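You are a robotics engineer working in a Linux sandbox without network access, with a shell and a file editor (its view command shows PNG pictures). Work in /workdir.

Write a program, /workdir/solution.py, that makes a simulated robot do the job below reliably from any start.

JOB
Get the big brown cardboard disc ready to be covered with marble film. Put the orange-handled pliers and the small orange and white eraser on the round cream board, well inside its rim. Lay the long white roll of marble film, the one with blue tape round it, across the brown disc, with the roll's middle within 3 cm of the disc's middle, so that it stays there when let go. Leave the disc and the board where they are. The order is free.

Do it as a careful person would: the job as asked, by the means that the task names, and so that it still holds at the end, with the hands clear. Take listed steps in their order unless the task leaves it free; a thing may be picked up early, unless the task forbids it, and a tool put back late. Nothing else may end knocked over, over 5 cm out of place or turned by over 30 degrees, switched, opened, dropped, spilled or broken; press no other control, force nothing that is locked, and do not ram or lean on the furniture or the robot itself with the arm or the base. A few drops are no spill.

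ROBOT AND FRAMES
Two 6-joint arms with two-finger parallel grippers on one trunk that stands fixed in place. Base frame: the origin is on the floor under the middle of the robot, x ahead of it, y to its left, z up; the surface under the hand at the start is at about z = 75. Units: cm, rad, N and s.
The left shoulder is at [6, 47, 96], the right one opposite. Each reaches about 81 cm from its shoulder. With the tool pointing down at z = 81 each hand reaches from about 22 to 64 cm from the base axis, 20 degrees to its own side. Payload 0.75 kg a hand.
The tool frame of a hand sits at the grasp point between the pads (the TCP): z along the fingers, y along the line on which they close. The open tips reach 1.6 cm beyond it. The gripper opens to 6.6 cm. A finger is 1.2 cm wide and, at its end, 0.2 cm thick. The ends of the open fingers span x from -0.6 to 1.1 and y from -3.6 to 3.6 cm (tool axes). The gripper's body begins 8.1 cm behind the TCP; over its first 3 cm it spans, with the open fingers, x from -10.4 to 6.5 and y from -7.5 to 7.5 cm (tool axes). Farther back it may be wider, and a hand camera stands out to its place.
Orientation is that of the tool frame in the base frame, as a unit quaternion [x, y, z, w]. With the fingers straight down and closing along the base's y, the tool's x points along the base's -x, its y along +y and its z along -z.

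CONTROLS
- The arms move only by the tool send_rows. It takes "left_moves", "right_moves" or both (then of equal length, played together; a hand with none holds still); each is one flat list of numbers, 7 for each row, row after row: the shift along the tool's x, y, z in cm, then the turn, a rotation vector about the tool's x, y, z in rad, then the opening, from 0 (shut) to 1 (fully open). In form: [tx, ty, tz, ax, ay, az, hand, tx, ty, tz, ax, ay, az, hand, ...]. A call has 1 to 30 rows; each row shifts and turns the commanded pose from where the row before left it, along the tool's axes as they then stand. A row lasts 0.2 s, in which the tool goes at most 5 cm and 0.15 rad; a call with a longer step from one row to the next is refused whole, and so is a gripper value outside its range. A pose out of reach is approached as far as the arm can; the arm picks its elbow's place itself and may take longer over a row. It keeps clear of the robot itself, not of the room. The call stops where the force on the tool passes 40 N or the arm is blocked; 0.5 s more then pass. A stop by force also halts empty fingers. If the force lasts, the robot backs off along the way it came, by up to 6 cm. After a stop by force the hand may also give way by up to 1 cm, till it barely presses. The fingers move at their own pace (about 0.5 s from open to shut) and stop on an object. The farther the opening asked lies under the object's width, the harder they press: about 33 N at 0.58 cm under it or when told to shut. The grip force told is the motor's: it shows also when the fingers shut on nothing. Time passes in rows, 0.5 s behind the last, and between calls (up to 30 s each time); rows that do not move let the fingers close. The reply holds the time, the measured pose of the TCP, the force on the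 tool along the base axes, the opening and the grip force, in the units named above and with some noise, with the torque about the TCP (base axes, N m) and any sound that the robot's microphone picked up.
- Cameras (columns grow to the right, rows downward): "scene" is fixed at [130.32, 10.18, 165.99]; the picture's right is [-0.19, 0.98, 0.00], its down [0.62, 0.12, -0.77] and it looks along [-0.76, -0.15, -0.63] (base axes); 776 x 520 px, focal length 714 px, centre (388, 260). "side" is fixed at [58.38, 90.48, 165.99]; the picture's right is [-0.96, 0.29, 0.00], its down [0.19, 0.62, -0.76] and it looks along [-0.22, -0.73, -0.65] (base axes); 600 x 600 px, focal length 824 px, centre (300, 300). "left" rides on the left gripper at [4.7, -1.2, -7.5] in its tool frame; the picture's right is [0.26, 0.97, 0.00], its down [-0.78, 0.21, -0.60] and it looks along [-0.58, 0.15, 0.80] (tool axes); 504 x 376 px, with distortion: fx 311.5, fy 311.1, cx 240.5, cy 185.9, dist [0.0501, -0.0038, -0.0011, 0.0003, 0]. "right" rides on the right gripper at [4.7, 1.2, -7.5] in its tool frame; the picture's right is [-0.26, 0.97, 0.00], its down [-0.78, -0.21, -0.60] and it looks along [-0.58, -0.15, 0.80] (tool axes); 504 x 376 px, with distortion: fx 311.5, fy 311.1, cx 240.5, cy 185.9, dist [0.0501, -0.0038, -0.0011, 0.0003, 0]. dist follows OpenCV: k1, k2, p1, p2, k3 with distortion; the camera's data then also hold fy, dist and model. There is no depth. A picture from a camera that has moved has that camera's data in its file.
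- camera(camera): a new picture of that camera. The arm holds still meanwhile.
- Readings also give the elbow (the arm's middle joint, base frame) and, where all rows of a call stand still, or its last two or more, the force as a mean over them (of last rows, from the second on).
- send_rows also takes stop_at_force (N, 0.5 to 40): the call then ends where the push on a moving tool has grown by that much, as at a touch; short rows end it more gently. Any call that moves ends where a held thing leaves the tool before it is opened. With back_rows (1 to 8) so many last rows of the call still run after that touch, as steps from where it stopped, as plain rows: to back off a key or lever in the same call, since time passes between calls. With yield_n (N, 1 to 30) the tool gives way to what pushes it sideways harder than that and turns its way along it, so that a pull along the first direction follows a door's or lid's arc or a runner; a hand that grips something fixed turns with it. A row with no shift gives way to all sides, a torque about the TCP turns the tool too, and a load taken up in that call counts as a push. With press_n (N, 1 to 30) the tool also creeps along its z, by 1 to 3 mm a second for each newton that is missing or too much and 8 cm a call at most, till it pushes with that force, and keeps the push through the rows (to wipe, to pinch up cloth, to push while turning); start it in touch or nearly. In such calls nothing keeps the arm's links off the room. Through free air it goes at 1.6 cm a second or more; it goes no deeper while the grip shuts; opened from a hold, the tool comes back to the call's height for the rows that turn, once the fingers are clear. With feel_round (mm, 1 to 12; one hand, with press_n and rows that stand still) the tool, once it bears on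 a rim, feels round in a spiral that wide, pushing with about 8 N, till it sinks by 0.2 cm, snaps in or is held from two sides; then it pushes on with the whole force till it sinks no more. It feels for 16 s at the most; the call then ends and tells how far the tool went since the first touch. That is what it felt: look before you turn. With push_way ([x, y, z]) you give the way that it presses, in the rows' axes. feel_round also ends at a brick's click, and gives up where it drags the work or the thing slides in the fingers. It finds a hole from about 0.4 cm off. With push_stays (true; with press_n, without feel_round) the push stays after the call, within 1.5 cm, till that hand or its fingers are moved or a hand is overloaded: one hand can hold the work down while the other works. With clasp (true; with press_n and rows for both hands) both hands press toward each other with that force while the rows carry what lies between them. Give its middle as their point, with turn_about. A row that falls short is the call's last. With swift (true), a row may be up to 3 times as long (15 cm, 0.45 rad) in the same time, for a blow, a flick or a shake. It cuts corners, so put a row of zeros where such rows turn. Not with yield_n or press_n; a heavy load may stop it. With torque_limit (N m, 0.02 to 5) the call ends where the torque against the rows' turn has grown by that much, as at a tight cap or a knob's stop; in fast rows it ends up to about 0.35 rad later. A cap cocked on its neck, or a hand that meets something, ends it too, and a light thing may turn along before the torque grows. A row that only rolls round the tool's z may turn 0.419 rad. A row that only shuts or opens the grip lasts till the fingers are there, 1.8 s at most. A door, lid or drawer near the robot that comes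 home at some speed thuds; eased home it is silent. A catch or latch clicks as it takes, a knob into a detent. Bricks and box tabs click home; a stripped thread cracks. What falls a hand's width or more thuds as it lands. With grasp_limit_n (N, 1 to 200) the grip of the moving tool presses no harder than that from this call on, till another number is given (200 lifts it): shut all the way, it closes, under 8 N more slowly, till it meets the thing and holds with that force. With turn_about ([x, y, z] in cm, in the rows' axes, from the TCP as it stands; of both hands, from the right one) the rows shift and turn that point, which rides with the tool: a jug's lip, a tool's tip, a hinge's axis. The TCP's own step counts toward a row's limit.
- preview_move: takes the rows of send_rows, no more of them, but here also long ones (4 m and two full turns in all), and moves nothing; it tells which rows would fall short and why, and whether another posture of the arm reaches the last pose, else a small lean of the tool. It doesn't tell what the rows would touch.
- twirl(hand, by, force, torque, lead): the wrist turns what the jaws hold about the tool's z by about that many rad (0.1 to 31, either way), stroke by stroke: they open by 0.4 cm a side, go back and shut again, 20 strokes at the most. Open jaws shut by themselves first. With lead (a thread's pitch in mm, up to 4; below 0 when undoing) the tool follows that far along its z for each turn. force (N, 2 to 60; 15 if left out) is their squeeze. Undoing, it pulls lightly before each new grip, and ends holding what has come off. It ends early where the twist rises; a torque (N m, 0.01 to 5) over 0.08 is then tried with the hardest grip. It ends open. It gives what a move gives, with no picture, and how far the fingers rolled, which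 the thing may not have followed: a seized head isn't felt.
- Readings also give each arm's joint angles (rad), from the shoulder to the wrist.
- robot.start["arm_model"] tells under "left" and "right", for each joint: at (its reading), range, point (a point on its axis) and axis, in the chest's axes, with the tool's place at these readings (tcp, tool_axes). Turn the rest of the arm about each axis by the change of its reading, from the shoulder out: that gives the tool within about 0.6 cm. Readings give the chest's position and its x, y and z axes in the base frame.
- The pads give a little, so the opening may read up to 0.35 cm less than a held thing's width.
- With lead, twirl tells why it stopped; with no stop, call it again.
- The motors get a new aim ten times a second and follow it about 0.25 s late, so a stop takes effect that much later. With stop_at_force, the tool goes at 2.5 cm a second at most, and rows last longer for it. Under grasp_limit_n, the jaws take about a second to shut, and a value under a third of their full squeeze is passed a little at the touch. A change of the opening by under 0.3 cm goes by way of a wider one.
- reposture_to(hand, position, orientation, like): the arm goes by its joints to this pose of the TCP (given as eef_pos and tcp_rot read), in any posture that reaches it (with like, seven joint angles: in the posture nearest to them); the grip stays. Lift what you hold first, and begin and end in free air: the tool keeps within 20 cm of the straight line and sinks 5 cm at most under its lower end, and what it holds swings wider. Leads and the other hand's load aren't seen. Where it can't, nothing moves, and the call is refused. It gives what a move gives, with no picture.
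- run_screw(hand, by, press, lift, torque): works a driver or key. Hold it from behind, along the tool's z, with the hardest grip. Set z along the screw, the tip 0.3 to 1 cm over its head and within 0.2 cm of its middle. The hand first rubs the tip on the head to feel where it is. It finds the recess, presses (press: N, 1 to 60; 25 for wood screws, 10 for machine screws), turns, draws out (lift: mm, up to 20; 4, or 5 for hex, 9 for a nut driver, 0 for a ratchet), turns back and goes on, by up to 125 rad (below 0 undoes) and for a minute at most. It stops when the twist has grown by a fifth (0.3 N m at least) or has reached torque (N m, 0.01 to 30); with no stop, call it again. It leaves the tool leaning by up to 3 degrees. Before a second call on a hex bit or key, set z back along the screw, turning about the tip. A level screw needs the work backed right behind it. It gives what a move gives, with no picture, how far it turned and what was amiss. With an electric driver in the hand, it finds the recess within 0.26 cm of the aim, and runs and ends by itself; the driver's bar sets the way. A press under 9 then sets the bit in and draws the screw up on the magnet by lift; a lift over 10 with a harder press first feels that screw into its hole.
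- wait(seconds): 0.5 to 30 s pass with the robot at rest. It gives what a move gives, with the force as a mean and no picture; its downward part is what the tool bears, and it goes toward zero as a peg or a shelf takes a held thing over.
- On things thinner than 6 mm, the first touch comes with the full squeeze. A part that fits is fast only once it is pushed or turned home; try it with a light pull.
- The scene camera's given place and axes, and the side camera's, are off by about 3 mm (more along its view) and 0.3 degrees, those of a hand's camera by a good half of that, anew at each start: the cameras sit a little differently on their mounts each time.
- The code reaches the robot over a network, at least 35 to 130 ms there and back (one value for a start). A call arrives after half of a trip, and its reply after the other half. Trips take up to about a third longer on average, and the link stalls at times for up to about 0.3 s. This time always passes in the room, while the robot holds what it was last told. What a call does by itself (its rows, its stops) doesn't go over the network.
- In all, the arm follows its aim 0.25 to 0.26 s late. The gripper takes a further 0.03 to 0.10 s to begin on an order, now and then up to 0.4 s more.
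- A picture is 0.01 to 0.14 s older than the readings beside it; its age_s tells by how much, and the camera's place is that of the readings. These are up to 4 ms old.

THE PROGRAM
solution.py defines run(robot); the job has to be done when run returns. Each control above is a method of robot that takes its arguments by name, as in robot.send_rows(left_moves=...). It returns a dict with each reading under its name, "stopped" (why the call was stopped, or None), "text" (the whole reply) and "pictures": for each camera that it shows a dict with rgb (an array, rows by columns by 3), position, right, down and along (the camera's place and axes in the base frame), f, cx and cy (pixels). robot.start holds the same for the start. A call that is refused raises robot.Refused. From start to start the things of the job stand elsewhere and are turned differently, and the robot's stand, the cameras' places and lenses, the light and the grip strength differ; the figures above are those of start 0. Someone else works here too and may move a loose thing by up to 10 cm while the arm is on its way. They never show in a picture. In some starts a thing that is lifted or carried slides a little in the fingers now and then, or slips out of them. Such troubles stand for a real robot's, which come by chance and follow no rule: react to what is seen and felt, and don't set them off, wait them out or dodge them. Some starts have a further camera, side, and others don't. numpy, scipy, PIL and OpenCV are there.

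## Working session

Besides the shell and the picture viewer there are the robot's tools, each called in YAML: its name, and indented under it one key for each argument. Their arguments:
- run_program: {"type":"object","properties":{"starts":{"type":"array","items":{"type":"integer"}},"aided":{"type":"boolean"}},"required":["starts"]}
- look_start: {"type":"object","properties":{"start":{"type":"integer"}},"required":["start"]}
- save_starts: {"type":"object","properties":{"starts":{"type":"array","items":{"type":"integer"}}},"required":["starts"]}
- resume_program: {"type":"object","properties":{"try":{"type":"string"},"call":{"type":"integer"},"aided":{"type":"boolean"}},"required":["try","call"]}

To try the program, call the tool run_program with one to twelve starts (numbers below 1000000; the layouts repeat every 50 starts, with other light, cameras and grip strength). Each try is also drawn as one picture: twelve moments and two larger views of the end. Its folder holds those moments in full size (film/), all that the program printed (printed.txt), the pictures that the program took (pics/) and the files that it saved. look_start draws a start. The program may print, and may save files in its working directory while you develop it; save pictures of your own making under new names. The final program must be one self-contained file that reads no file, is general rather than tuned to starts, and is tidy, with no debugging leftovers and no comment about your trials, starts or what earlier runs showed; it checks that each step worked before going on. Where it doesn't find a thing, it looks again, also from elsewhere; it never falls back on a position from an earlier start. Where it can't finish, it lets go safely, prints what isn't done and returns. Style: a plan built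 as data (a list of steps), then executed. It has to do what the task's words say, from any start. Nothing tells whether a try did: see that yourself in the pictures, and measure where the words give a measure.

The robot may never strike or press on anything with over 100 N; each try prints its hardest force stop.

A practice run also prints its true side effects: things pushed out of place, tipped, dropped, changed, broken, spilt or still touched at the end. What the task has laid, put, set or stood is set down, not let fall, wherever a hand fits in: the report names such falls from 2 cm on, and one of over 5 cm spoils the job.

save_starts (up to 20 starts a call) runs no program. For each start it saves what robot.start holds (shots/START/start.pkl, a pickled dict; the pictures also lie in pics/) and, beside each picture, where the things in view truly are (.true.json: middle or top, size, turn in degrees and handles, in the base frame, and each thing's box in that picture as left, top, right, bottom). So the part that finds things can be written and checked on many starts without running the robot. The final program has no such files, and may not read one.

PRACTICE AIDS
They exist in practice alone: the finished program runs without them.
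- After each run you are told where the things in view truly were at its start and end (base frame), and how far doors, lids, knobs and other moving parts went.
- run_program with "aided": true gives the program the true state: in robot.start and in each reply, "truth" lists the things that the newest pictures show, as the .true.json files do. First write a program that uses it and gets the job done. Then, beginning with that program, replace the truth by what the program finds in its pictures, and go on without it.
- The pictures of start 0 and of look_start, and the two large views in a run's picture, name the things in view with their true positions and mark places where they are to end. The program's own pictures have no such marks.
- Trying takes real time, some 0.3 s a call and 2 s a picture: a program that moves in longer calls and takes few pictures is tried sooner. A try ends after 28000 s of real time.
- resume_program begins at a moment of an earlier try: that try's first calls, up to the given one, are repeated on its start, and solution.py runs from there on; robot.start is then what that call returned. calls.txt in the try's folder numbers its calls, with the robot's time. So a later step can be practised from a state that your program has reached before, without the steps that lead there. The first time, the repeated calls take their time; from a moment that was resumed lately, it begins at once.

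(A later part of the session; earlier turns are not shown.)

View /workdir/pics/m0.png

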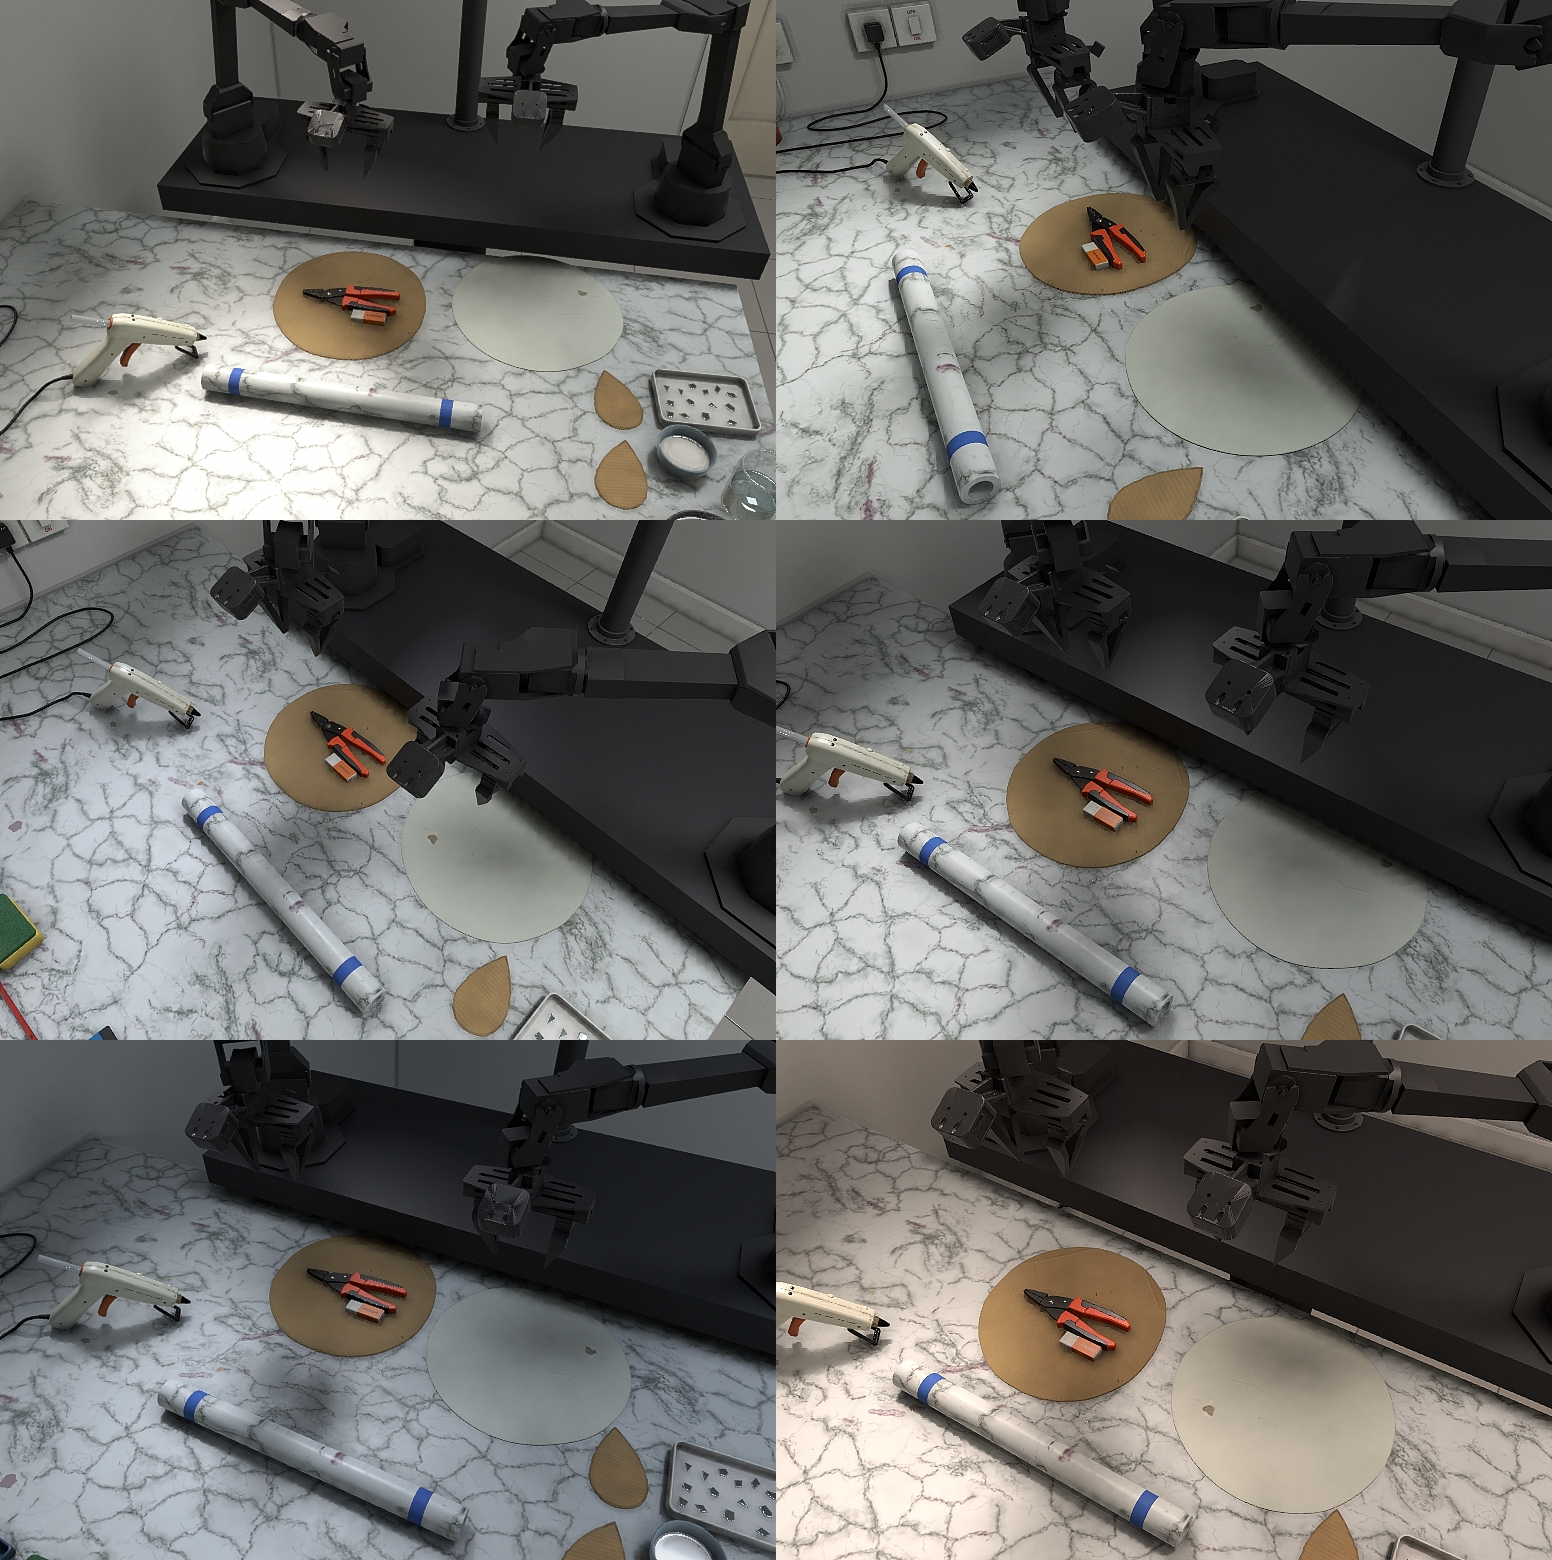

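View /workdir/pics/m6.png

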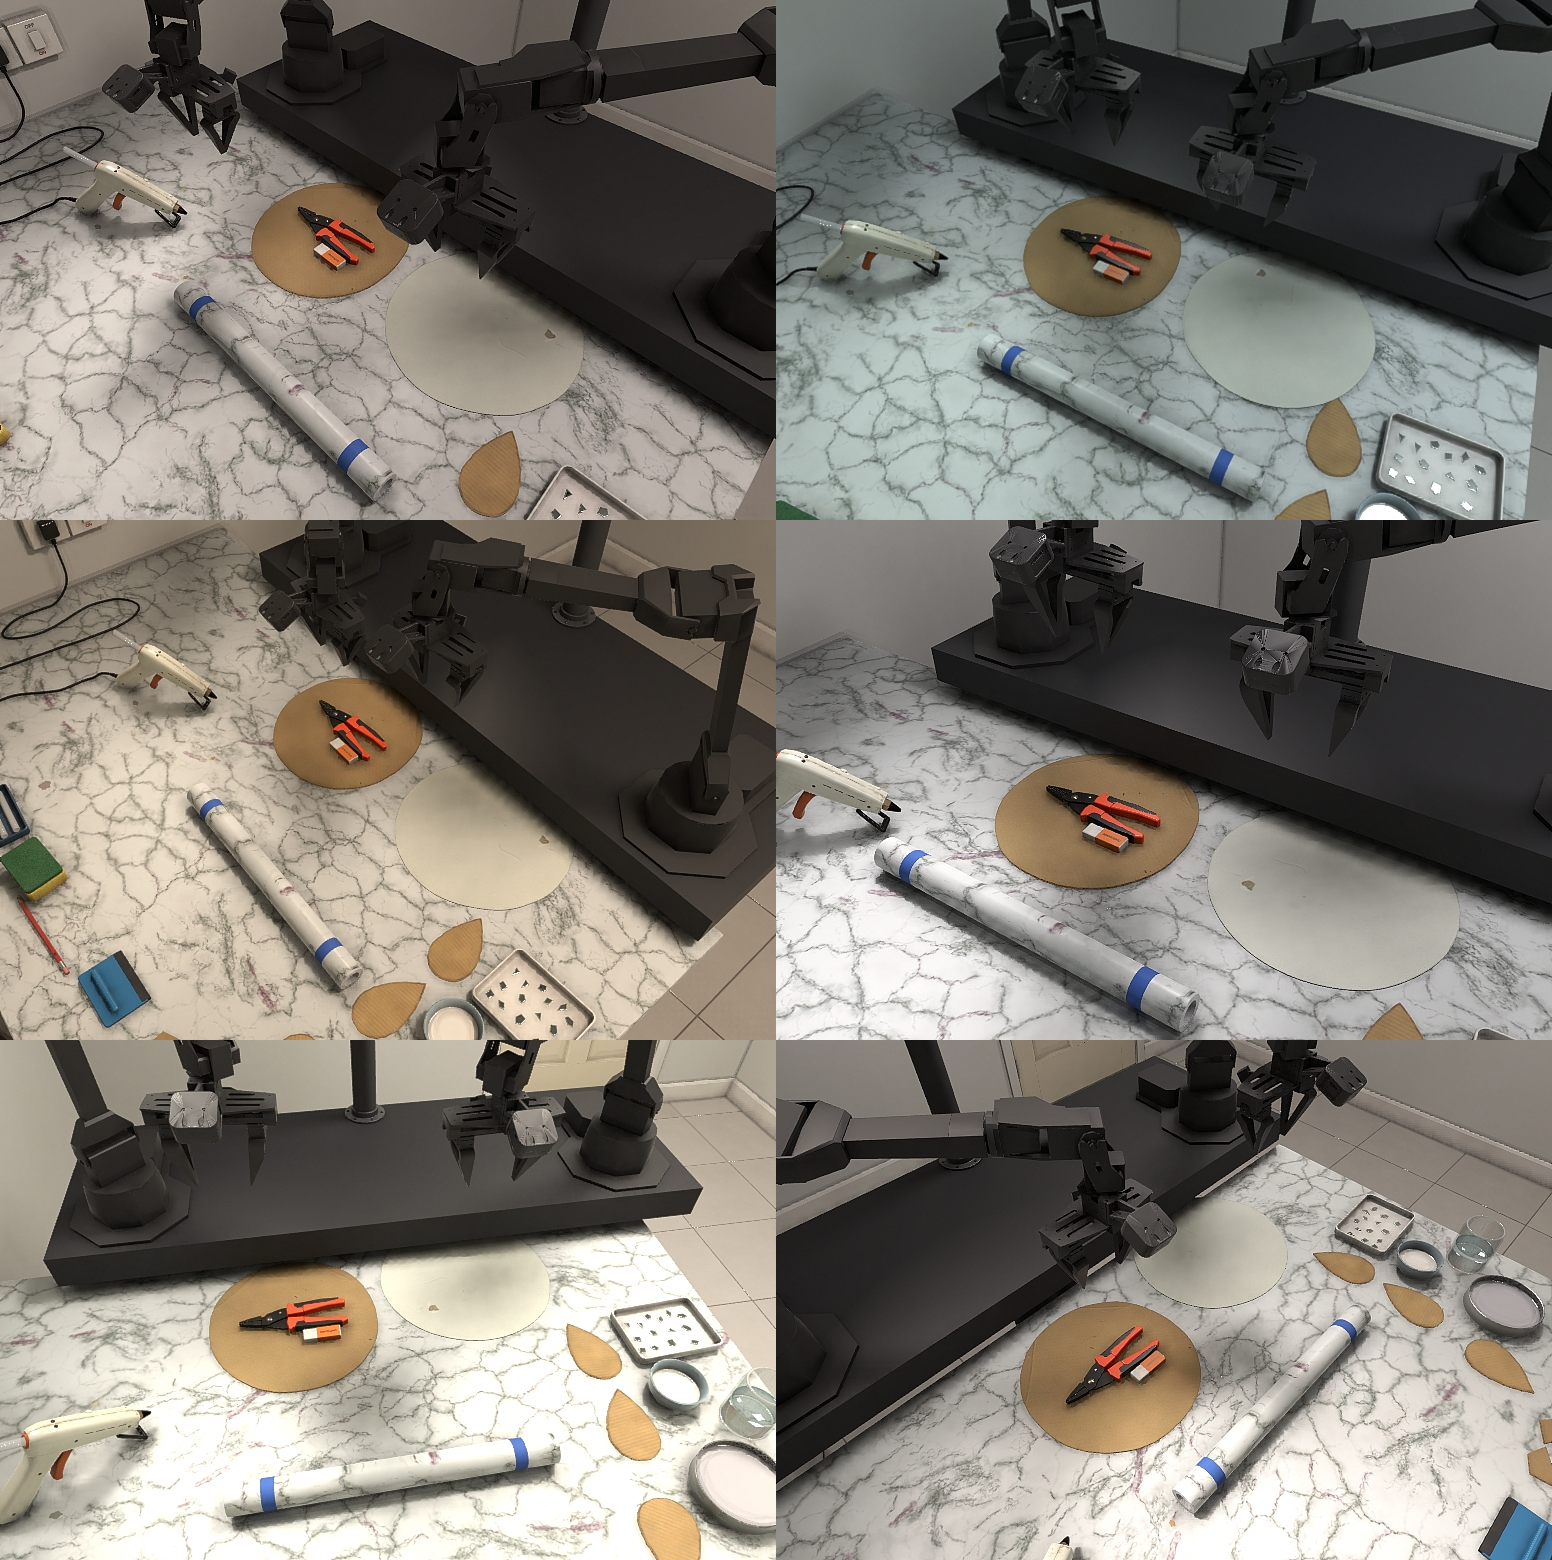

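```bash
cd /workdir; cat > common.py <<'E'
import pickle, json, glob, numpy as np, os, cv2
def load(s):
    st=pickle.load(open(f'/workdir/shots/{s}/start.pkl','rb'))
    T={}
    for f in glob.glob(f'/workdir/shots/{s}/pics/*.true.json'):
        for t in json.load(open(f))['things']: T[t['name']]=t
    return st,T
def project(c,P):
    d=np.asarray(P,float)-c['position']
    z=d@c['along']; x=d@c['right']/z; y=d@c['down']/z
    if 'dist' in c:
        k1,k2,p1,p2,k3=c['dist']; r=x*x+y*y; g=1+k1*r+k2*r*r+k3*r**3
        x,y=x*g+2*p1*x*y+p2*(r+2*x*x), y*g+p1*(r+2*y*y)+2*p2*x*y
    return np.stack([c['cx']+c['f']*x,c['cy']+c.get('fy',c['f'])*y],-1)
def top(c,x0,x1,y0,y1,z,res):
    X,Y=np.meshgrid(np.arange(x0,x1,res),np.arange(y0,y1,res),indexing='ij')
    uv=project(c,np.stack([X,Y,X*0+z],-1)).astype(np.float32)
    return cv2.remap(c['rgb'],uv[...,0]-.5,uv[...,1]-.5,cv2.INTER_CUBIC)
def save(n,im): cv2.imwrite('/workdir/pics/'+n+'.png',im[...,::-1])
def loadpic(path):
    c=json.load(open(path.replace('.png','.json')))
    for k in ('position','right','down','along','dist'):
        if k in c: c[k]=np.array(c[k],float)
    c['rgb']=cv2.imread(path)[...,::-1].copy()
    return c
E
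python3 - <<'E'
from common import *
ims=[]
for s,cn in [(9,'scene'),(12,'scene'),(0,'right'),(32,'scene'),(5,'right'),(19,'right')]:
    st,T=load(s); p=T['pliers']['centre']
    ims.append(top(st['pictures'][cn],p[0]-7,p[0]+9,p[1]-12,p[1]+12,76.5,0.04))
save('a',np.vstack([np.hstack(ims[i:i+2]) for i in (0,2,4)]))
st,T=load(22)
save('b',np.hstack([st['pictures']['scene']['rgb'],st['pictures']['side']['rgb'][:520]]))
E
```

```text
(no output)
```

View /workdir/pics/a.png

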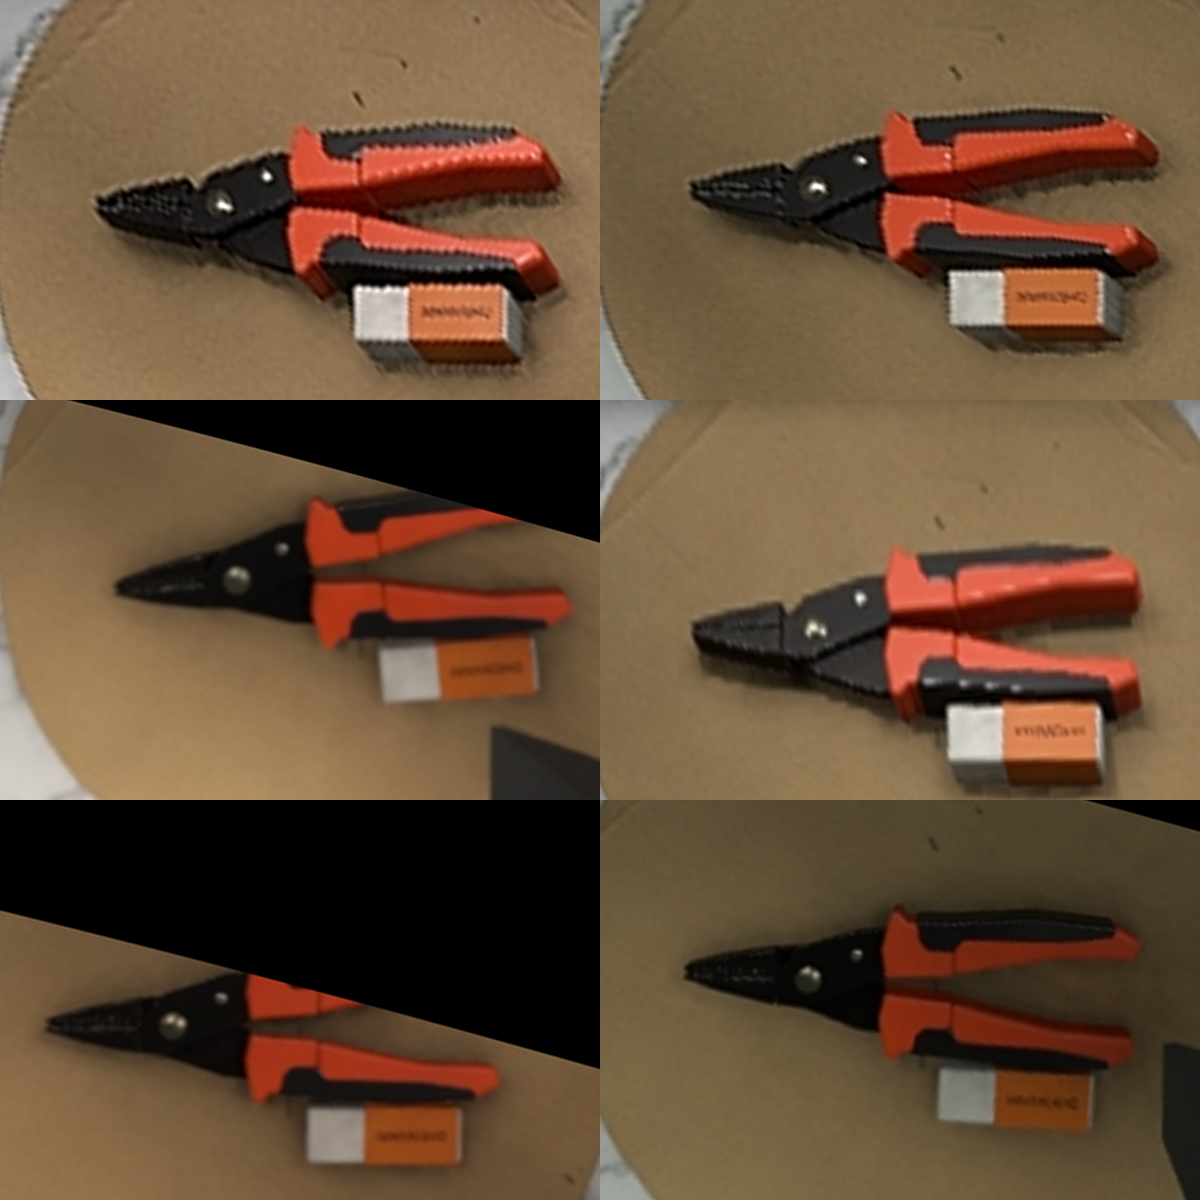

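View /workdir/pics/b.png

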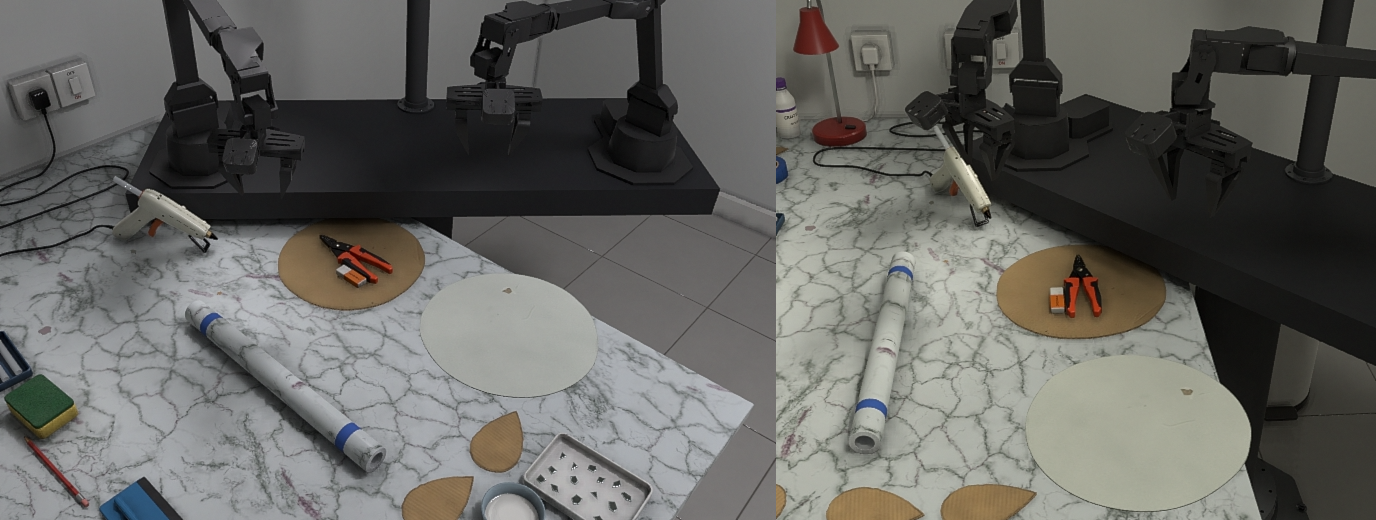

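```bash
cd /workdir; cat > reg0.py <<'E'
from common import *
from scipy.spatial.transform import Rotation as Rot
from scipy.optimize import least_squares
import time
TZ=75.0
def axes(c): return np.stack([c['right'],c['down'],c['along']],1)
def withpose(c,R,p):
    d=dict(c); d['right'],d['down'],d['along']=R.T; d['position']=p; return d
def pattern(c,box,res):
    X,Y=np.meshgrid(np.arange(box[0],box[1],res),np.arange(box[2],box[3],res),indexing='ij')
    P=np.stack([X,Y,X*0+TZ],-1)
    uv=project(c,P).astype(np.float32)
    d=P-c['position']; z=d@c['along']; rng=np.linalg.norm(d,axis=-1)
    h,w=c['rgb'].shape[:2]
    ok=(z>0.6*rng)&(uv[...,0]>2)&(uv[...,0]<w-2)&(uv[...,1]>2)&(uv[...,1]<h-2)
    g=c['rgb'].astype(np.float32).mean(2)
    g=cv2.remap(g,uv[...,0]-.5,uv[...,1]-.5,cv2.INTER_LINEAR)
    ok&=g>0.42*np.percentile(g[ok],75)
    ok=cv2.erode(ok.astype(np.uint8),np.ones((5,5),np.uint8)).astype(np.float32)
    L=np.log(g+5)*ok
    b=lambda a,s: cv2.GaussianBlur(a,(0,0),s/res)
    hp=(b(L,0.15)/(b(ok,0.15)+1e-6)-b(L,0.8)/(b(ok,0.8)+1e-6))*ok
    hp=hp/np.sqrt(b(hp*hp,1.5)/(b(ok,1.5)+1e-6)+0.015**2)
    return hp.astype(np.float32),ok
def register(c,ref,verbose=False):
    cur=c; res=0.2
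    box=(10,95,-60,60)
    A,okA=pattern(ref,box,res)
    for rad,half in ((9,4),(2,3),(0.8,2.5),(0.6,2.5)):
        B,okB=pattern(cur,box,res)
        r=int(rad/res); h=int(half/res)
        Ap=cv2.copyMakeBorder(A,r,r,r,r,cv2.BORDER_CONSTANT,value=0)
        W=[];U=[]
        for i in range(h,A.shape[0]-h,12):
            for j in range(h,A.shape[1]-h,12):
                if okB[i-h:i+h+1,j-h:j+h+1].mean()<0.8: continue
                t=B[i-h:i+h+1,j-h:j+h+1]
                if t.std()<0.4: continue
                m=cv2.matchTemplate(Ap[i-h:i+h+1+2*r,j-h:j+h+1+2*r],t,cv2.TM_CCORR)/(t*t).sum()
                a,b=np.unravel_index(m.argmax(),m.shape)
                if m[a,b]<0.3 or min(a,b)==0 or max(a,b)==2*r: continue
                da=.5*(m[a-1,b]-m[a+1,b])/(m[a-1,b]-2*m[a,b]+m[a+1,b]); db=.5*(m[a,b-1]-m[a,b+1])/(m[a,b-1]-2*m[a,b]+m[a,b+1])
                W.append([box[0]+(i+a+da-r)*res,box[2]+(j+b+db-r)*res,TZ]); U.append([box[0]+i*res,box[2]+j*res,TZ])
        W=np.array(W);U=np.array(U)
        if len(W)<8: return None
        H,inl=cv2.findHomography(U[:,:2],W[:,:2],cv2.RANSAC,0.6 if rad>5 else 0.25)
        inl=inl.ravel()>0
        rays=(U[inl]-cur['position'])@axes(cur)
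        R0=Rot.from_matrix(axes(c))
        def f(x):
            R=(Rot.from_rotvec(x[:3])*R0).as_matrix(); p=c['position']+x[3:]
            d=rays@R.T; Q=p+d*((TZ-p[2])/d[:,2:3])
            return (Q-W[inl])[:,:2].ravel()
        s=least_squares(f,np.zeros(6),loss='soft_l1',f_scale=0.1)
        cur=withpose(c,(Rot.from_rotvec(s.x[:3])*R0).as_matrix(),c['position']+s.x[3:])
        if verbose: print(len(W),inl.sum(),np.degrees(s.x[:3]).round(2),s.x[3:].round(2),np.std(s.fun).round(3))
    return cur,s.x,inl.sum(),len(W),np.std(s.fun)
def tcp_of(c,cur,st,h):
    p=np.array(st[h+'_eef_pos']); return cur['position']+axes(cur)@axes(c).T@(p-c['position'])-p
if __name__=='__main__':
  np.set_printoptions(suppress=True,linewidth=200)
  for s in range(0,20):
    st,T=load(s)
    for h in ('left','right'):
        c=st['pictures'][h]; out=''
        for ref in ('scene','side'):
            t=time.time(); r=register(c,st['pictures'][ref])
            if r is None: out+=' FAIL'; continue
            out+=' | rot %-20s dtcp %-20s %3d/%3d %.2f'%(np.degrees(r[1][:3]).round(1),tcp_of(c,r[0],st,h).round(2),r[2],r[3],r[4])
        print(s,h[0],out)
E
time python3 reg0.py
```

```text
0 l  | rot [-1.6  5.7  2.1]     dtcp [-1.62  0.44  0.34]  250/256 0.06 | rot [-1.6  5.9  2.1]     dtcp [-0.19  0.41  0.31]  234/242 0.06
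0 r  | rot [-2.  -1.3 -5.1]     dtcp [-1.03 -0.6   0.06]  260/263 0.07 | rot [-2.3 -1.2 -5.3]     dtcp [ 0.44 -0.58  0.  ]  183/185 0.06
1 l  | rot [-1.1 -4.2 -3.5]     dtcp [-1.11 -0.82  0.23]  160/162 0.05 | rot [-1.3 -4.1 -3.5]     dtcp [-0.72 -1.39  0.11]  216/220 0.06
1 r  | rot [4.4 0.2 1.9]        dtcp [-0.89  0.69 -0.11]  204/205 0.06 | rot [4.1 0.3 1.7]        dtcp [-0.48  0.32 -0.17]  169/173 0.05
2 l  | rot [1.1 0.4 2.8]        dtcp [ 0.46  0.13 -0.34]  131/131 0.05 | rot [1.2 0.3 2.7]        dtcp [-0.35  0.81 -0.16]  236/239 0.07
2 r  | rot [-1.3 -3.   4.5]     dtcp [ 0.46  0.24 -0.23]  294/297 0.04 | rot [-1.2 -3.1  4.5]     dtcp [-0.31  0.78 -0.21]  284/289 0.04
3 l  | rot [ 0.3 -2.  -3.1]     dtcp [ 0.5  -0.04 -0.17]  106/107 0.05 | rot [ 0.4 -2.2 -3. ]     dtcp [ 0.11 -0.47 -0.22]  240/248 0.05
3 r  | rot [ 3.1  2.  -1.7]     dtcp [-0.13  0.63  0.1 ]  191/199 0.04 | rot [ 3.2  2.  -1.5]     dtcp [-0.34  0.18 -0.  ]  200/205 0.04
4 l  | rot [ 3.  -1.5 -2.2]     dtcp [-0.45  0.05 -0.2 ]   90/ 90 0.05 | rot [ 2.9 -1.5 -2.3]     dtcp [ 0.49  0.26 -0.28]  175/178 0.05
4 r  | rot [3.6 3.5 0.2]        dtcp [-0.78 -0.1   0.09]  243/247 0.05 | rot [3.6 3.5 0.1]        dtcp [0.04 0.04 0.04]     195/199 0.03
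5 l  | rot [-0.7 -3.2 -1.1]     dtcp [ 0.3  -0.94 -0.2 ]   88/ 88 0.06 | rot [-0.7 -3.2 -0.9]     dtcp [ 0.07 -1.83 -0.42]  190/196 0.06
5 r  | rot [2.  2.  0.4]        dtcp [ 0.41  0.17 -0.23]  187/190 0.05 | rot [2.2 2.  0.8]        dtcp [ 0.15 -0.81 -0.34]  184/185 0.05
6 l  | rot [ 1.7 -2.4  0.9]     dtcp [ 0.29  0.46 -0.16]  107/108 0.05 | rot [ 1.9 -2.5  0.8]     dtcp [ 0.52 -0.1   0.  ]  253/262 0.05
6 r  | rot [-1.6 -1.7  4.1]     dtcp [ 0.21  0.62 -0.26]  193/194 0.04 | rot [-1.7 -1.8  3.8]     dtcp [ 0.23 -0.22  0.03]   68/ 73 0.05
7 l  | rot [-1.7 -1.6  2. ]     dtcp [-0.36 -0.08 -0.35]   87/ 92 0.06 | rot [-1.7 -1.6  2.1]     dtcp [-0.31  0.02 -0.16]  219/221 0.06
7 r  | rot [1.5 1.6 2.5]        dtcp [-0.28  0.71 -0.52]  247/251 0.04 | rot [1.5 1.7 2.5]        dtcp [-0.29  0.65 -0.17]  303/306 0.04
8 l  | rot [2.6 0.1 1.3]        dtcp [0.27 0.61 0.18]     243/245 0.04 | rot [2.5 0.1 1.3]        dtcp [0.2  0.6  0.12]     262/266 0.05
8 r  | rot [ 1.  -0.8 -1.6]     dtcp [-0.08  0.4   0.23]  295/297 0.03 | rot [ 1.1 -0.8 -1.4]     dtcp [-0.08  0.31  0.12]  164/166 0.05
9 l  | rot [ 1.  -2.2  1.4]     dtcp [ 0.48  0.08 -0.09]   72/ 73 0.05 | rot [ 1.  -2.3  1.6]     dtcp [ 0.06 -0.55  0.14]  130/134 0.05
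9 r  | rot [-2.6 -1.2 -0.8]     dtcp [ 0.64  0.36 -0.41]  161/165 0.04 | rot [-2.4 -1.2 -0.3]     dtcp [ 0.44 -0.49 -0.21]  144/150 0.04
10 l  | rot [-0.9 -0.3  1.9]     dtcp [ 0.19 -0.49  0.06]  201/206 0.05 | rot [-1.1 -0.2  1.9]     dtcp [ 0.08 -0.3   0.21]  225/226 0.04
10 r  | rot [-2.8 -5.3 -4.3]     dtcp [ 0.98  0.3  -0.44]  175/179 0.04 | rot [-2.6 -5.5 -4.1]     dtcp [ 0.88  0.22 -0.48]  231/238 0.04
11 l  | rot [ 0.5 -1.2 -0.5]     dtcp [-0.42  0.14  0.43]  261/269 0.06 | rot [ 0.4 -1.2 -0.6]     dtcp [-0.42 -0.62  0.2 ]  253/257 0.05
11 r  | rot [-2.6 -1.6  1.2]     dtcp [ 0.35 -0.15  0.03]  145/150 0.04 | rot [-2.7 -1.6  1.2]     dtcp [ 0.28 -0.83 -0.07]  269/271 0.04
12 l  | rot [ 1.3 -2.2 -0.5]     dtcp [-0.12  0.46  0.05]   69/ 69 0.07 | rot [ 2.  -2.5 -0.4]     dtcp [-0.45 -0.57 -0.07]  255/264 0.06
12 r  | rot [ 2.1 -1.1 -3.1]     dtcp [-0.68  1.    0.1 ]  132/134 0.04 | rot [ 2.5 -1.  -3. ]     dtcp [-0.73  0.11 -0.1 ]   69/ 72 0.07
13 l  | rot [-2.1  4.2  2.8]     dtcp [-0.38  0.79  0.34]  179/185 0.06 | rot [-2.   4.   2.7]     dtcp [-0.48  0.39  0.35]  114/123 0.05
13 r  | rot [-1.8 -0.4  1.5]     dtcp [-0.12  0.58  0.01]  245/249 0.04 | rot [-1.5 -0.3  1.4]     dtcp [-0.34 -0.17  0.36]  147/150 0.05
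14 l  | rot [ 3.  -2.2 -0. ]     dtcp [ 0.89  1.15 -0.44]   83/ 88 0.06 | rot [ 3.2 -2.2  0.3]     dtcp [0.32 0.53 0.06]     170/177 0.06
14 r  | rot [-1.2  0.2  2.5]     dtcp [ 0.15  0.59 -0.21]  150/152 0.03 | rot [-1.   0.3  2.9]     dtcp [-0.08 -0.43  0.27]   81/ 90 0.06
15 l  | rot [-1.7  0.6  1.4]     dtcp [ 0.06  0.23 -0.27]   49/ 53 0.06 | rot [-1.2  1.1  1.4]     dtcp [-0.33  0.5   0.07]  120/124 0.06
15 r  | rot [ 0.6  2.8 -1.9]     dtcp [ 0.4  -0.5  -0.05]  168/171 0.05 | rot [ 0.8  2.8 -1.6]     dtcp [-0.06 -0.39  0.12]  151/158 0.05
16 l  | rot [-0.7 -3.  -1.3]     dtcp [ 0.12 -0.31 -0.26]   79/ 81 0.05 | rot [-0.8 -2.5 -1.1]     dtcp [-0.42 -0.05  0.19]  100/103 0.06
16 r  | rot [-0.9 -2.5  0.5]     dtcp [ 0.76  0.41 -0.12]  110/112 0.05 | rot [-0.4 -2.4  0.9]     dtcp [0.13 0.13 0.22]      91/ 93 0.05
17 l  | rot [-2.2  1.6  1.8]     dtcp [-0.1   0.24  0.09]  156/157 0.05 | rot [-1.9  1.4  1.8]     dtcp [-0.1   0.41  0.51]  358/363 0.05
17 r  | rot [-0.8 -1.8  0.2]     dtcp [ 0.46  0.66 -0.37]  216/218 0.04 | rot [-0.5 -1.8  0.2]     dtcp [ 0.5   0.24 -0.05]  105/109 0.05
18 l  | rot [0.9 0.9 0. ]        dtcp [-0.44  0.66 -0.07]  131/140 0.06 | rot [0.9 0.7 0.1]        dtcp [ 0.54  0.29 -0.31]  141/152 0.06
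18 r  | rot [ 1.1 -0.9  1.4]     dtcp [-0.64  0.57 -0.34]  299/299 0.06 | rot [ 1.  -0.8  1.5]     dtcp [ 0.4   0.2  -0.28]  176/180 0.05
19 l  | rot [ 1.1  0.2 -0.8]     dtcp [ 0.51  0.88 -0.07]  109/110 0.06 | rot [ 1.2  0.6 -0.8]     dtcp [-0.4   0.34 -0.13]  268/277 0.07
19 r  | rot [-1.2 -1.   2.5]     dtcp [ 0.51  0.33 -0.39]  196/205 0.05 | rot [-1.2 -0.5  2.6]     dtcp [-0.24 -0.12 -0.48]  125/132 0.06
real	0m41.092s
user	0m39.213s
sys	0m2.054s
```

```bash
cd /workdir; cat > solution.py <<'E'
import numpy as np, pickle
from scipy.spatial.transform import Rotation as Rot
np.set_printoptions(suppress=True,precision=2,linewidth=200)
DOWN=Rot.from_quat([0,1,0,0])
def ori(yaw,lean=0): return Rot.from_euler('z',yaw,degrees=True)*Rot.from_euler('y',-lean,degrees=True)*DOWN
def run(robot):
    st={'r':robot.start}; log=[]
    cmd={h:(np.array(robot.start[h+'_eef_pos']),Rot.from_quat(robot.start[h+'_tcp_rot'])) for h in ('left','right')}
    def meas(h): return np.array(st['r'][h+'_eef_pos']),Rot.from_quat(st['r'][h+'_tcp_rot'])
    def move(h,p,R,op=1,step=3,**k):
        p=np.array(p,float); p0,R0=cmd[h]; w=(R0.inv()*R).as_rotvec()
        n=int(max(1,np.ceil(np.linalg.norm(p-p0)/step),np.ceil(np.linalg.norm(w)/0.12)))
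        rows=[]
        for i in range(n):
            rows.append([*(R0*Rot.from_rotvec(w*i/n)).inv().apply((p-p0)/n),*(w/n),op])
        for i in range(0,n,30):
            st['r']=robot.send_rows(**{h+'_moves':[float(v) for r in rows[i:i+30] for v in r]},**k)
        cmd[h]=(p,R); m,Rm=meas(h)
        print(h,'to',p,'err',m-p,'rot',np.degrees((Rm*R.inv()).as_rotvec()),'F',st['r'][h+'_ft_force'],st['r']['stopped'],'t',st['r']['time'],list(st['r'].get('pictures',{})))
    def shot(c,tag):
        r=robot.camera(camera=c); log.append((tag,c,r))
    move('left',[30,42,105],ori(0)); print(st['r']['text'])
    move('right',[30,-42,105],ori(0))
    shot('scene','s'); shot('side','s')
    for i in range(3): move('right',[30,-42,105],ori(0))
    for p,R in [([25,-15,100],ori(0)),([28,-15,90],ori(0)),([36,-25,92],ori(90)),([36,-20,86],ori(90)),([36,-17.5,82],ori(90)),([36,-17.5,80],ori(90)),([36,-17.5,82],ori(90)),([36,-17.5,82],ori(90,-20)),([36,-17.5,82],ori(90,25)),([36,-17.5,82],ori(45)),([36,-17.5,82],ori(0)),([36,-17.5,82],ori(-45)),([36,-17.5,82],ori(-90)),([36,-17.5,86],ori(0)),([50,-20,86],ori(0)),([58,-25,84],ori(0)),([60,-11,86],ori(40,28)),([31,10,84],ori(65,20)),([31,17,84],ori(68,35)),([31,-30,100],ori(0))]:
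        move('right',p,R); shot('right','r')
    for p,R in [([25,17,95],ori(0)),([31,17,82],ori(0)),([31,17,82],ori(-90)),([31,17,82],ori(-45)),([31,-5,84],ori(-65,10)),([31,15,95],ori(0))]:
        move('left',p,R); shot('left','l')
    pickle.dump(log,open('log.pkl','wb'))
    move('left',[31,15,82],ori(0),op=0.3)
    move('left',[31,15,76],ori(0),op=0.3,step=0.3,stop_at_force=5); print(st['r']['text'])
    for i in range(2):
        r=robot.send_rows(left_moves=[0,0,0,0,0,0,.3]*2); print(r['left_eef_pos'],r['left_ft_force'])
    for i in range(6):
        r=robot.send_rows(left_moves=[0,0,-.4,0,0,0,.3]); print(r['left_eef_pos'],r['left_ft_force'])
    print(robot.preview_move(left_moves=[-40,-20,0,0,0,0,1])['text'])
    print(robot.preview_move(left_moves=[20,-10,0,0,0,0,1]))
E
```

```text
(no output)
```

run_program:
  starts: [0]

```text
start 0: the program ran to its end; ended at 75 s after 71 calls; force stops 0; side effects: none; picture: runs/003_start0/film.png
truly, at the start (base frame, cm): eraser middle [40.3, -10.5, 75.9], turned -90.0 degrees; cream board top [31.3, 17.2, 75.2], turned 89.0 degrees; pliers middle [35.1, -15.0, 76.0], turned -90.0 degrees; taped marble film roll middle [60.0, -10.9, 77.1], turned -90.0 degrees; brown cardboard disc top [36.0, -15.0, 75.3], turned -90.0 degrees; pliers handle middle [37.5, -12.9, 76.0], turned to -0.0 degrees (shut 0.0, open 22.0); cardboard disc middle [36.0, -15.0, 75.2], turned -90.0 degrees; cream board disc middle [31.4, 19.3, 75.1], turned 89.0 degrees; glue gun stand middle [54.3, -39.3, 76.6], turned to -0.0 degrees (shut 0.0, open 135.0)
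truly, at the end (base frame, cm): eraser middle [40.3, -10.5, 75.9], turned -90.0 degrees; cream board top [31.0, 17.4, 75.2], turned 89.0 degrees; pliers middle [35.1, -15.0, 76.0], turned -90.0 degrees; taped marble film roll middle [60.0, -10.9, 77.1], turned -90.0 degrees; brown cardboard disc top [36.0, -15.0, 75.3], turned -90.0 degrees; cream board disc middle [31.2, 19.5, 75.1], turned 89.0 degrees; plain cardboard petal middle [50.4, 32.5, 75.1], turned -76.0 degrees; cardboard disc middle [36.0, -15.0, 75.2], turned -90.0 degrees; pliers handle middle [37.5, -12.9, 76.0], turned to -0.0 degrees (shut 0.0, open 22.0); mirror piece middle [49.9, 41.2, 75.5], turned 34.0 degrees; mirror piece middle [47.3, 43.0, 75.5], turned -7.0 degrees; mirror piece middle [45.6, 45.0, 75.5], turned -44.0 degrees; mirror piece middle [52.2, 40.9, 75.5], turned 29.0 degrees; glue gun stand middle [54.3, -39.3, 76.6], turned to -0.0 degrees (shut 0.0, open 135.0); mirror piece middle [49.2, 44.3, 75.5], turned 46.0 degrees; mirror piece middle [52.1, 43.0, 75.5], turned 82.0 degrees
truly, parts that move: pliers handle turns from 0 (shut) to 22 (open) degrees: -0 at the start, -0 to -0 on the way, -0 at the end; glue gun stand turns from 0 (shut) to 135 (open) degrees: -0 at the start, -0 to -0 on the way, -0 at the end; glue gun trigger turns from 0 (shut) to 16 (open) degrees: -0 at the start, -0 to -0 on the way, -0 at the end; glue gun switch slides from 0 (shut) to 9 (open) mm: -0 at the start, -0 to -0 on the way, -0 at the end
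1  0.11  0.34] F [11.5, 8.7, 1.6] None t 47.7 []
left to [25. 17. 95.] err [-0.17  0.38  0.32] rot [-0.11  0.    0.  ] F [-6.7, 10.3, -0.5] None t 50.3 []
left to [31. 17. 82.] err [-0.36  0.05  0.48] rot [ 0.    0.   -0.11] F [-6.1, 8.0, 3.3] None t 51.9 []
left to [31. 17. 82.] err [-0.15 -0.1   0.31] rot [-0.32 -0.16 -0.16] F [-9.7, 8.6, 1.7] None t 55.3 []
left to [31. 17. 82.] err [-0.06 -0.12  0.35] rot [-0.3  -0.12 -0.18] F [-4.6, 6.1, 1.4] None t 57.3 []
left to [31. -5. 84.] err [0.04 0.02 0.3 ] rot [-0.02 -0.17  0.34] F [-10.1, 21.1, 0.7] None t 59.7 []
left to [31. 15. 95.] err [ 0.05 -0.35 -0.8 ] rot [ 0.46  0.23 -0.57] F [9.1, -12.8, -2.2] None t 62.4 []
left to [31. 15. 82.] err [ 0.06 -0.28  0.76] rot [-0.69 -0.23  0.11] F [2.2, -2.6, 5.7] None t 64.0 []
left to [31. 15. 76.] err [ 0.16 -0.38  0.67] rot [-0.69 -0.34  0.11] F [1.8, -2.0, 6.1] None t 68.5 []
time: 68.5
left_eef_pos: [31.16, 14.62, 76.67]
left_tcp_rot: [-0.001, 1.0, -0.006, 0.003]
left_ft_force: [1.8, -2.0, 6.1]
left_ft_torque: [0.41, 0.28, -0.04]
left_finger_gap: 2.04
left_grasp_force: 0.2
left_joint angles: [0.909, 0.536, 0.0, 1.862, 0.005, 0.73, 0.906]
left_elbow: [18.54, 31.0, 118.99]
right_eef_pos: [31.07, -29.95, 99.77]
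right_tcp_rot: [-0.001, 1.0, -0.001, -0.003]
right_ft_force: [3.5, 3.5, -1.7]
right_ft_torque: [0.09, -0.18, 0.01]
right_finger_gap: 6.61
right_grasp_force: 0.0
right_joint angles: [0.595, -0.157, 0.0, 1.957, 0.002, 1.347, 0.592]
right_elbow: [7.12, -46.4, 126.49]
left joints allow a turn about the tool's z of: [3.84, -2.094]
chest position: [0.01, -0.0, 95.99]
chest axes: [[1.0, 0.0, 0.0], [0.0, 1.0, 0.0], [0.0, 0.0, 1.0]]
[31.16, 14.62, 76.65] [1.9, -2.5, 6.8]
[31.16, 14.62, 76.65] [2.0, -0.9, 7.9]
[31.15, 14.62, 76.65] [2.7, -2.5, 1.7]
[31.06, 14.76, 76.66] [4.2, -3.5, -2.6]
[30.9, 14.94, 76.64] [4.6, -5.4, -5.8]
[30.76, 15.1, 76.66] [6.9, -6.7, -9.1]
[30.76, 15.14, 76.99] [5.2, -6.6, -9.5]
[30.73, 15.17, 77.39] [2.4, -5.5, -9.8]
left hand would fall short: row 1 (row 1: joint 2 at its end (1 is at the shoulder); short by 23.7 cm and 0.0 rad; no clear posture reaches the last pose from here)
{'stopped': None, 'text': "left hand would fall short: row 1 (row 1: the arm would meet the robot's body; short by 10.3 cm and 0.0 rad; no clear posture reaches the last pose from here)", 'left hand would fall short': "row 1 (row 1: the arm would meet the robot's body; short by 10.3 cm and 0.0 rad; no clear posture reaches the last pose from here)", 'pictures': {}}
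```

```bash
cd /workdir; ls runs/003_start0 runs/003_start0/pics | head -30; head -50 runs/003_start0/printed.txt | cut -c1-170
cat > an1.py <<'E'
from reg0 import *
np.set_printoptions(suppress=True,linewidth=200)
log=pickle.load(open('runs/003_start0/log.pkl','rb'))
ref=log[0][2]['pictures']['scene']; ref2=log[1][2]['pictures']['side']
ims=[]
for tag,h,r in log[2:]:
    c=r['pictures'][h]; out=''
    ims.append(cv2.resize(c['rgb'],(378,282),interpolation=cv2.INTER_AREA))
    for rf in (ref,ref2):
        try: q=register(c,rf)
        except Exception as e: q=None
        if q is None: out+=' FAIL'; continue
        Rt=Rot.from_quat(r[h+'_tcp_rot'])
        out+=' | rot %-17s tool %-17s dtcp %-20s %3d/%3d'%(np.degrees(q[1][:3]).round(1),np.degrees(Rt.inv().apply(q[1][:3])).round(1),tcp_of(c,q[0],r,h).round(2),q[2],q[3])
    print(h[0],np.round(r[h+'_eef_pos']),out)
while len(ims)%4: ims.append(ims[0]*0)
save('a',np.vstack([np.hstack(ims[i:i+4]) for i in range(0,len(ims),4)]))
E
python3 an1.py 2>&1 | grep -v Warn
```

```text
runs/003_start0:
calls.txt
film
film.png
log.pkl
pics
printed.txt
solution.py

runs/003_start0/pics:
000_left.json
000_left.png
000_right.json
000_right.png
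000_scene.json
000_scene.png
000_side.json
000_side.png
004_scene.json
004_scene.png
005_side.json
005_side.png
010_right.json
010_right.png
013_right.json
013_right.png
015_right.json
015_right.png
017_right.json
017_right.png
left to [ 30.  42. 105.] err [ 0.07 -0.21 -0.33] rot [-0.23  1.03  0.  ] F [10.5, -4.1, 5.3] None t 2.8 []
time: 2.8
left_eef_pos: [30.07, 41.79, 104.67]
left_tcp_rot: [0.0, 1.0, -0.002, -0.009]
left_ft_force: [10.5, -4.1, 5.3]
left_ft_torque: [0.23, 0.39, 0.03]
left_finger_gap: 6.59
left_grasp_force: 0.0
left_joint angles: [0.208, -0.36, 0.0, 1.981, 0.007, 1.538, 0.206]
left_elbow: [1.17, 48.31, 126.19]
right_eef_pos: [31.76, -15.66, 102.3]
right_tcp_rot: [-0.001, 1.0, -0.005, -0.002]
right_ft_force: [1.4, 0.4, -0.8]
right_ft_torque: [0.2, -0.06, 0.01]
right_finger_gap: 6.61
right_grasp_force: 0.1
right_joint angles: [0.885, 0.168, 0.0, 1.48, -0.002, 1.504, 0.881]
right_elbow: [12.94, -38.41, 124.7]
left joints allow a turn about the tool's z of: [3.142, -2.793]
chest position: [0.01, -0.0, 95.99]
chest axes: [[1.0, 0.0, 0.0], [0.0, 1.0, 0.0], [0.0, 0.0, 1.0]]
right to [ 30. -42. 105.] err [ 0.36  0.26 -0.2 ] rot [0.23 0.23 0.23] F [11.9, 3.1, 4.4] None t 5.1 []
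right to [ 30. -42. 105.] err [ 0.31  0.17 -0.2 ] rot [0.34 0.23 0.11] F [12.6, 3.6, 3.7] None t 6.0 []
right to [ 30. -42. 105.] err [ 0.29  0.16 -0.2 ] rot [0.34 0.34 0.11] F [12.4, 3.8, 2.9] None t 6.8 []
right to [ 30. -42. 105.] err [ 0.27  0.16 -0.21] rot [0.34 0.34 0.11] F [10.8, 3.6, 1.6] None t 7.5 []
right to [ 25. -15. 100.] err [-0.15 -0.4   0.3 ] rot [-0.11 -0.11  0.11] F [-6.5, -11.8, -2.5] None t 10.1 []
right to [ 28. -15.  90.] err [0.1  0.16 0.76] rot [ 0.69 -0.69  0.11] F [0.8, 2.4, 6.8] None t 11.5 []
right to [ 36. -25.  92.] err [-0.15  0.09 -0.84] rot [-0.49  0.81 -0.16] F [7.7, 5.6, -5.6] None t 15.1 []
right to [ 36. -20.  86.] err [-0.19 -0.13  0.41] rot [ 0.24 -0.08  0.08] F [-9.3, -9.6, 2.0] None t 16.4 []
right to [ 36.  -17.5  82. ] err [-0.12 -0.24  0.43] rot [ 0.24 -0.08  0.08] F [-9.8, -11.2, 3.3] None t 17.4 []
right to [ 36.  -17.5  80. ] err [0.19 0.16 0.74] rot [ 0.57 -0.57  0.16] F [1.0, 0.1, 5.6] None t 18.2 []
right to [ 36.  -17.5  82. ] err [-0.38 -0.38 -1.27] rot [-0.89  1.05  0.16] F [-0.1, -0.1, -9.1] None t 19.0 []
right to [ 36.  -17.5  82. ] err [0.05 0.04 0.32] rot [ 0.88 -0.38  0.15] F [-9.7, -13.5, 2.6] None t 20.2 []
right to [ 36.  -17.5  82. ] err [-0.25  0.03 -0.77] rot [-0.92  0.94  0.62] F [11.7, 10.4, -6.1] None t 22.2 []
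right to [ 36.  -17.5  82. ] err [-0.02 -0.06  0.28] rot [ 0.6  -0.25 -0.08] F [-10.7, -11.2, 1.1] None t 24.6 []
right to [ 36.  -17.5  82. ] err [ 0.01 -0.03  0.27] rot [ 0.46 -0.23  0.46] F [-7.2, -7.6, 2.1] None t 26.6 []
right to [ 36.  -17.5  82. ] err [ 0.03 -0.01  0.27] rot [ 0.32 -0.13  0.48] F [-6.9, -7.5, 2.3] None t 28.6 []
right to [ 36.  -17.5  82. ] err [0.04 0.02 0.32] rot [ 0.41 -0.24  0.16] F [-7.8, -7.5, 1.1] None t 30.6 []
right to [ 36.  -17.5  86. ] err [-0.43 -0.29 -1.21] rot [-1.26  1.26  0.  ] F [0.0, 0.9, -9.4] None t 34.1 []
right to [ 50. -20.  86.] err [-0.26  0.15  0.37] rot [0.23 0.   0.23] F [-18.0, -9.8, -0.2] None t 35.8 []
right to [ 58. -25.  84.] err [-0.24  0.17  0.28] rot [ 0.34 -0.11  0.11] F [-25.3, -10.8, 0.1] None t 37.2 []
right to [ 60. -11.  86.] err [-0.46 -0.32 -1.76] rot [-1.07  1.96 -0.46] F [-2.8, -1.7, -3.5] None t 39.4 []
right to [31. 10. 84.] err [ 0.19 -0.19  0.43] rot [-0.07 -0.37 -0.1 ] F [-10.6, -23.8, -0.1] None t 42.4 []
right to [31. 17. 84.] err [ 0.07 -0.31  0.12] rot [-0.89  0.02 -0.02] F [-10.5, -24.8, 3.2] None t 43.6 []
right to [ 31. -30. 100.] err [ 0.24  0.3  -0.35] rot [-0.11  0.11  0.34] F [11.5, 8.7, 1.6] None t 47.7 []
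left to [25. 17. 95.] err [-0.17  0.38  0.32] rot [-0.11  0.    0.  ] F [-6.7, 10.3, -0.5] None t 50.3 []
left to [31. 17. 82.] err [-0.36  0.05  0.48] rot [ 0.    0.   -0.11] F [-6.1, 8.0, 3.3] None t 51.9 []
left to [31. 17. 82.] err [-0.15 -0.1   0.31] rot [-0.32 -0.16 -0.16] F [-9.7, 8.6, 1.7] None t 55.3 []
left to [31. 17. 82.] err [-0.06 -0.12  0.35] rot [-0.3  -0.12 -0.18] F [-4.6, 6.1, 1.4] None t 57.3 []
left to [31. -5. 84.] err [0.04 0.02 0.3 ] rot [-0.02 -0.17  0.34] F [-10.1, 21.1, 0.7] None t 59.7 []
Traceback (most recent call last):
  File "/workdir/an1.py", line 13, in <module>
    Rt=Rot.from_quat(r[h+'_tcp_rot'])
                     ~^^^^^^^^^^^^^^
KeyError: 'right_tcp_rot'
```

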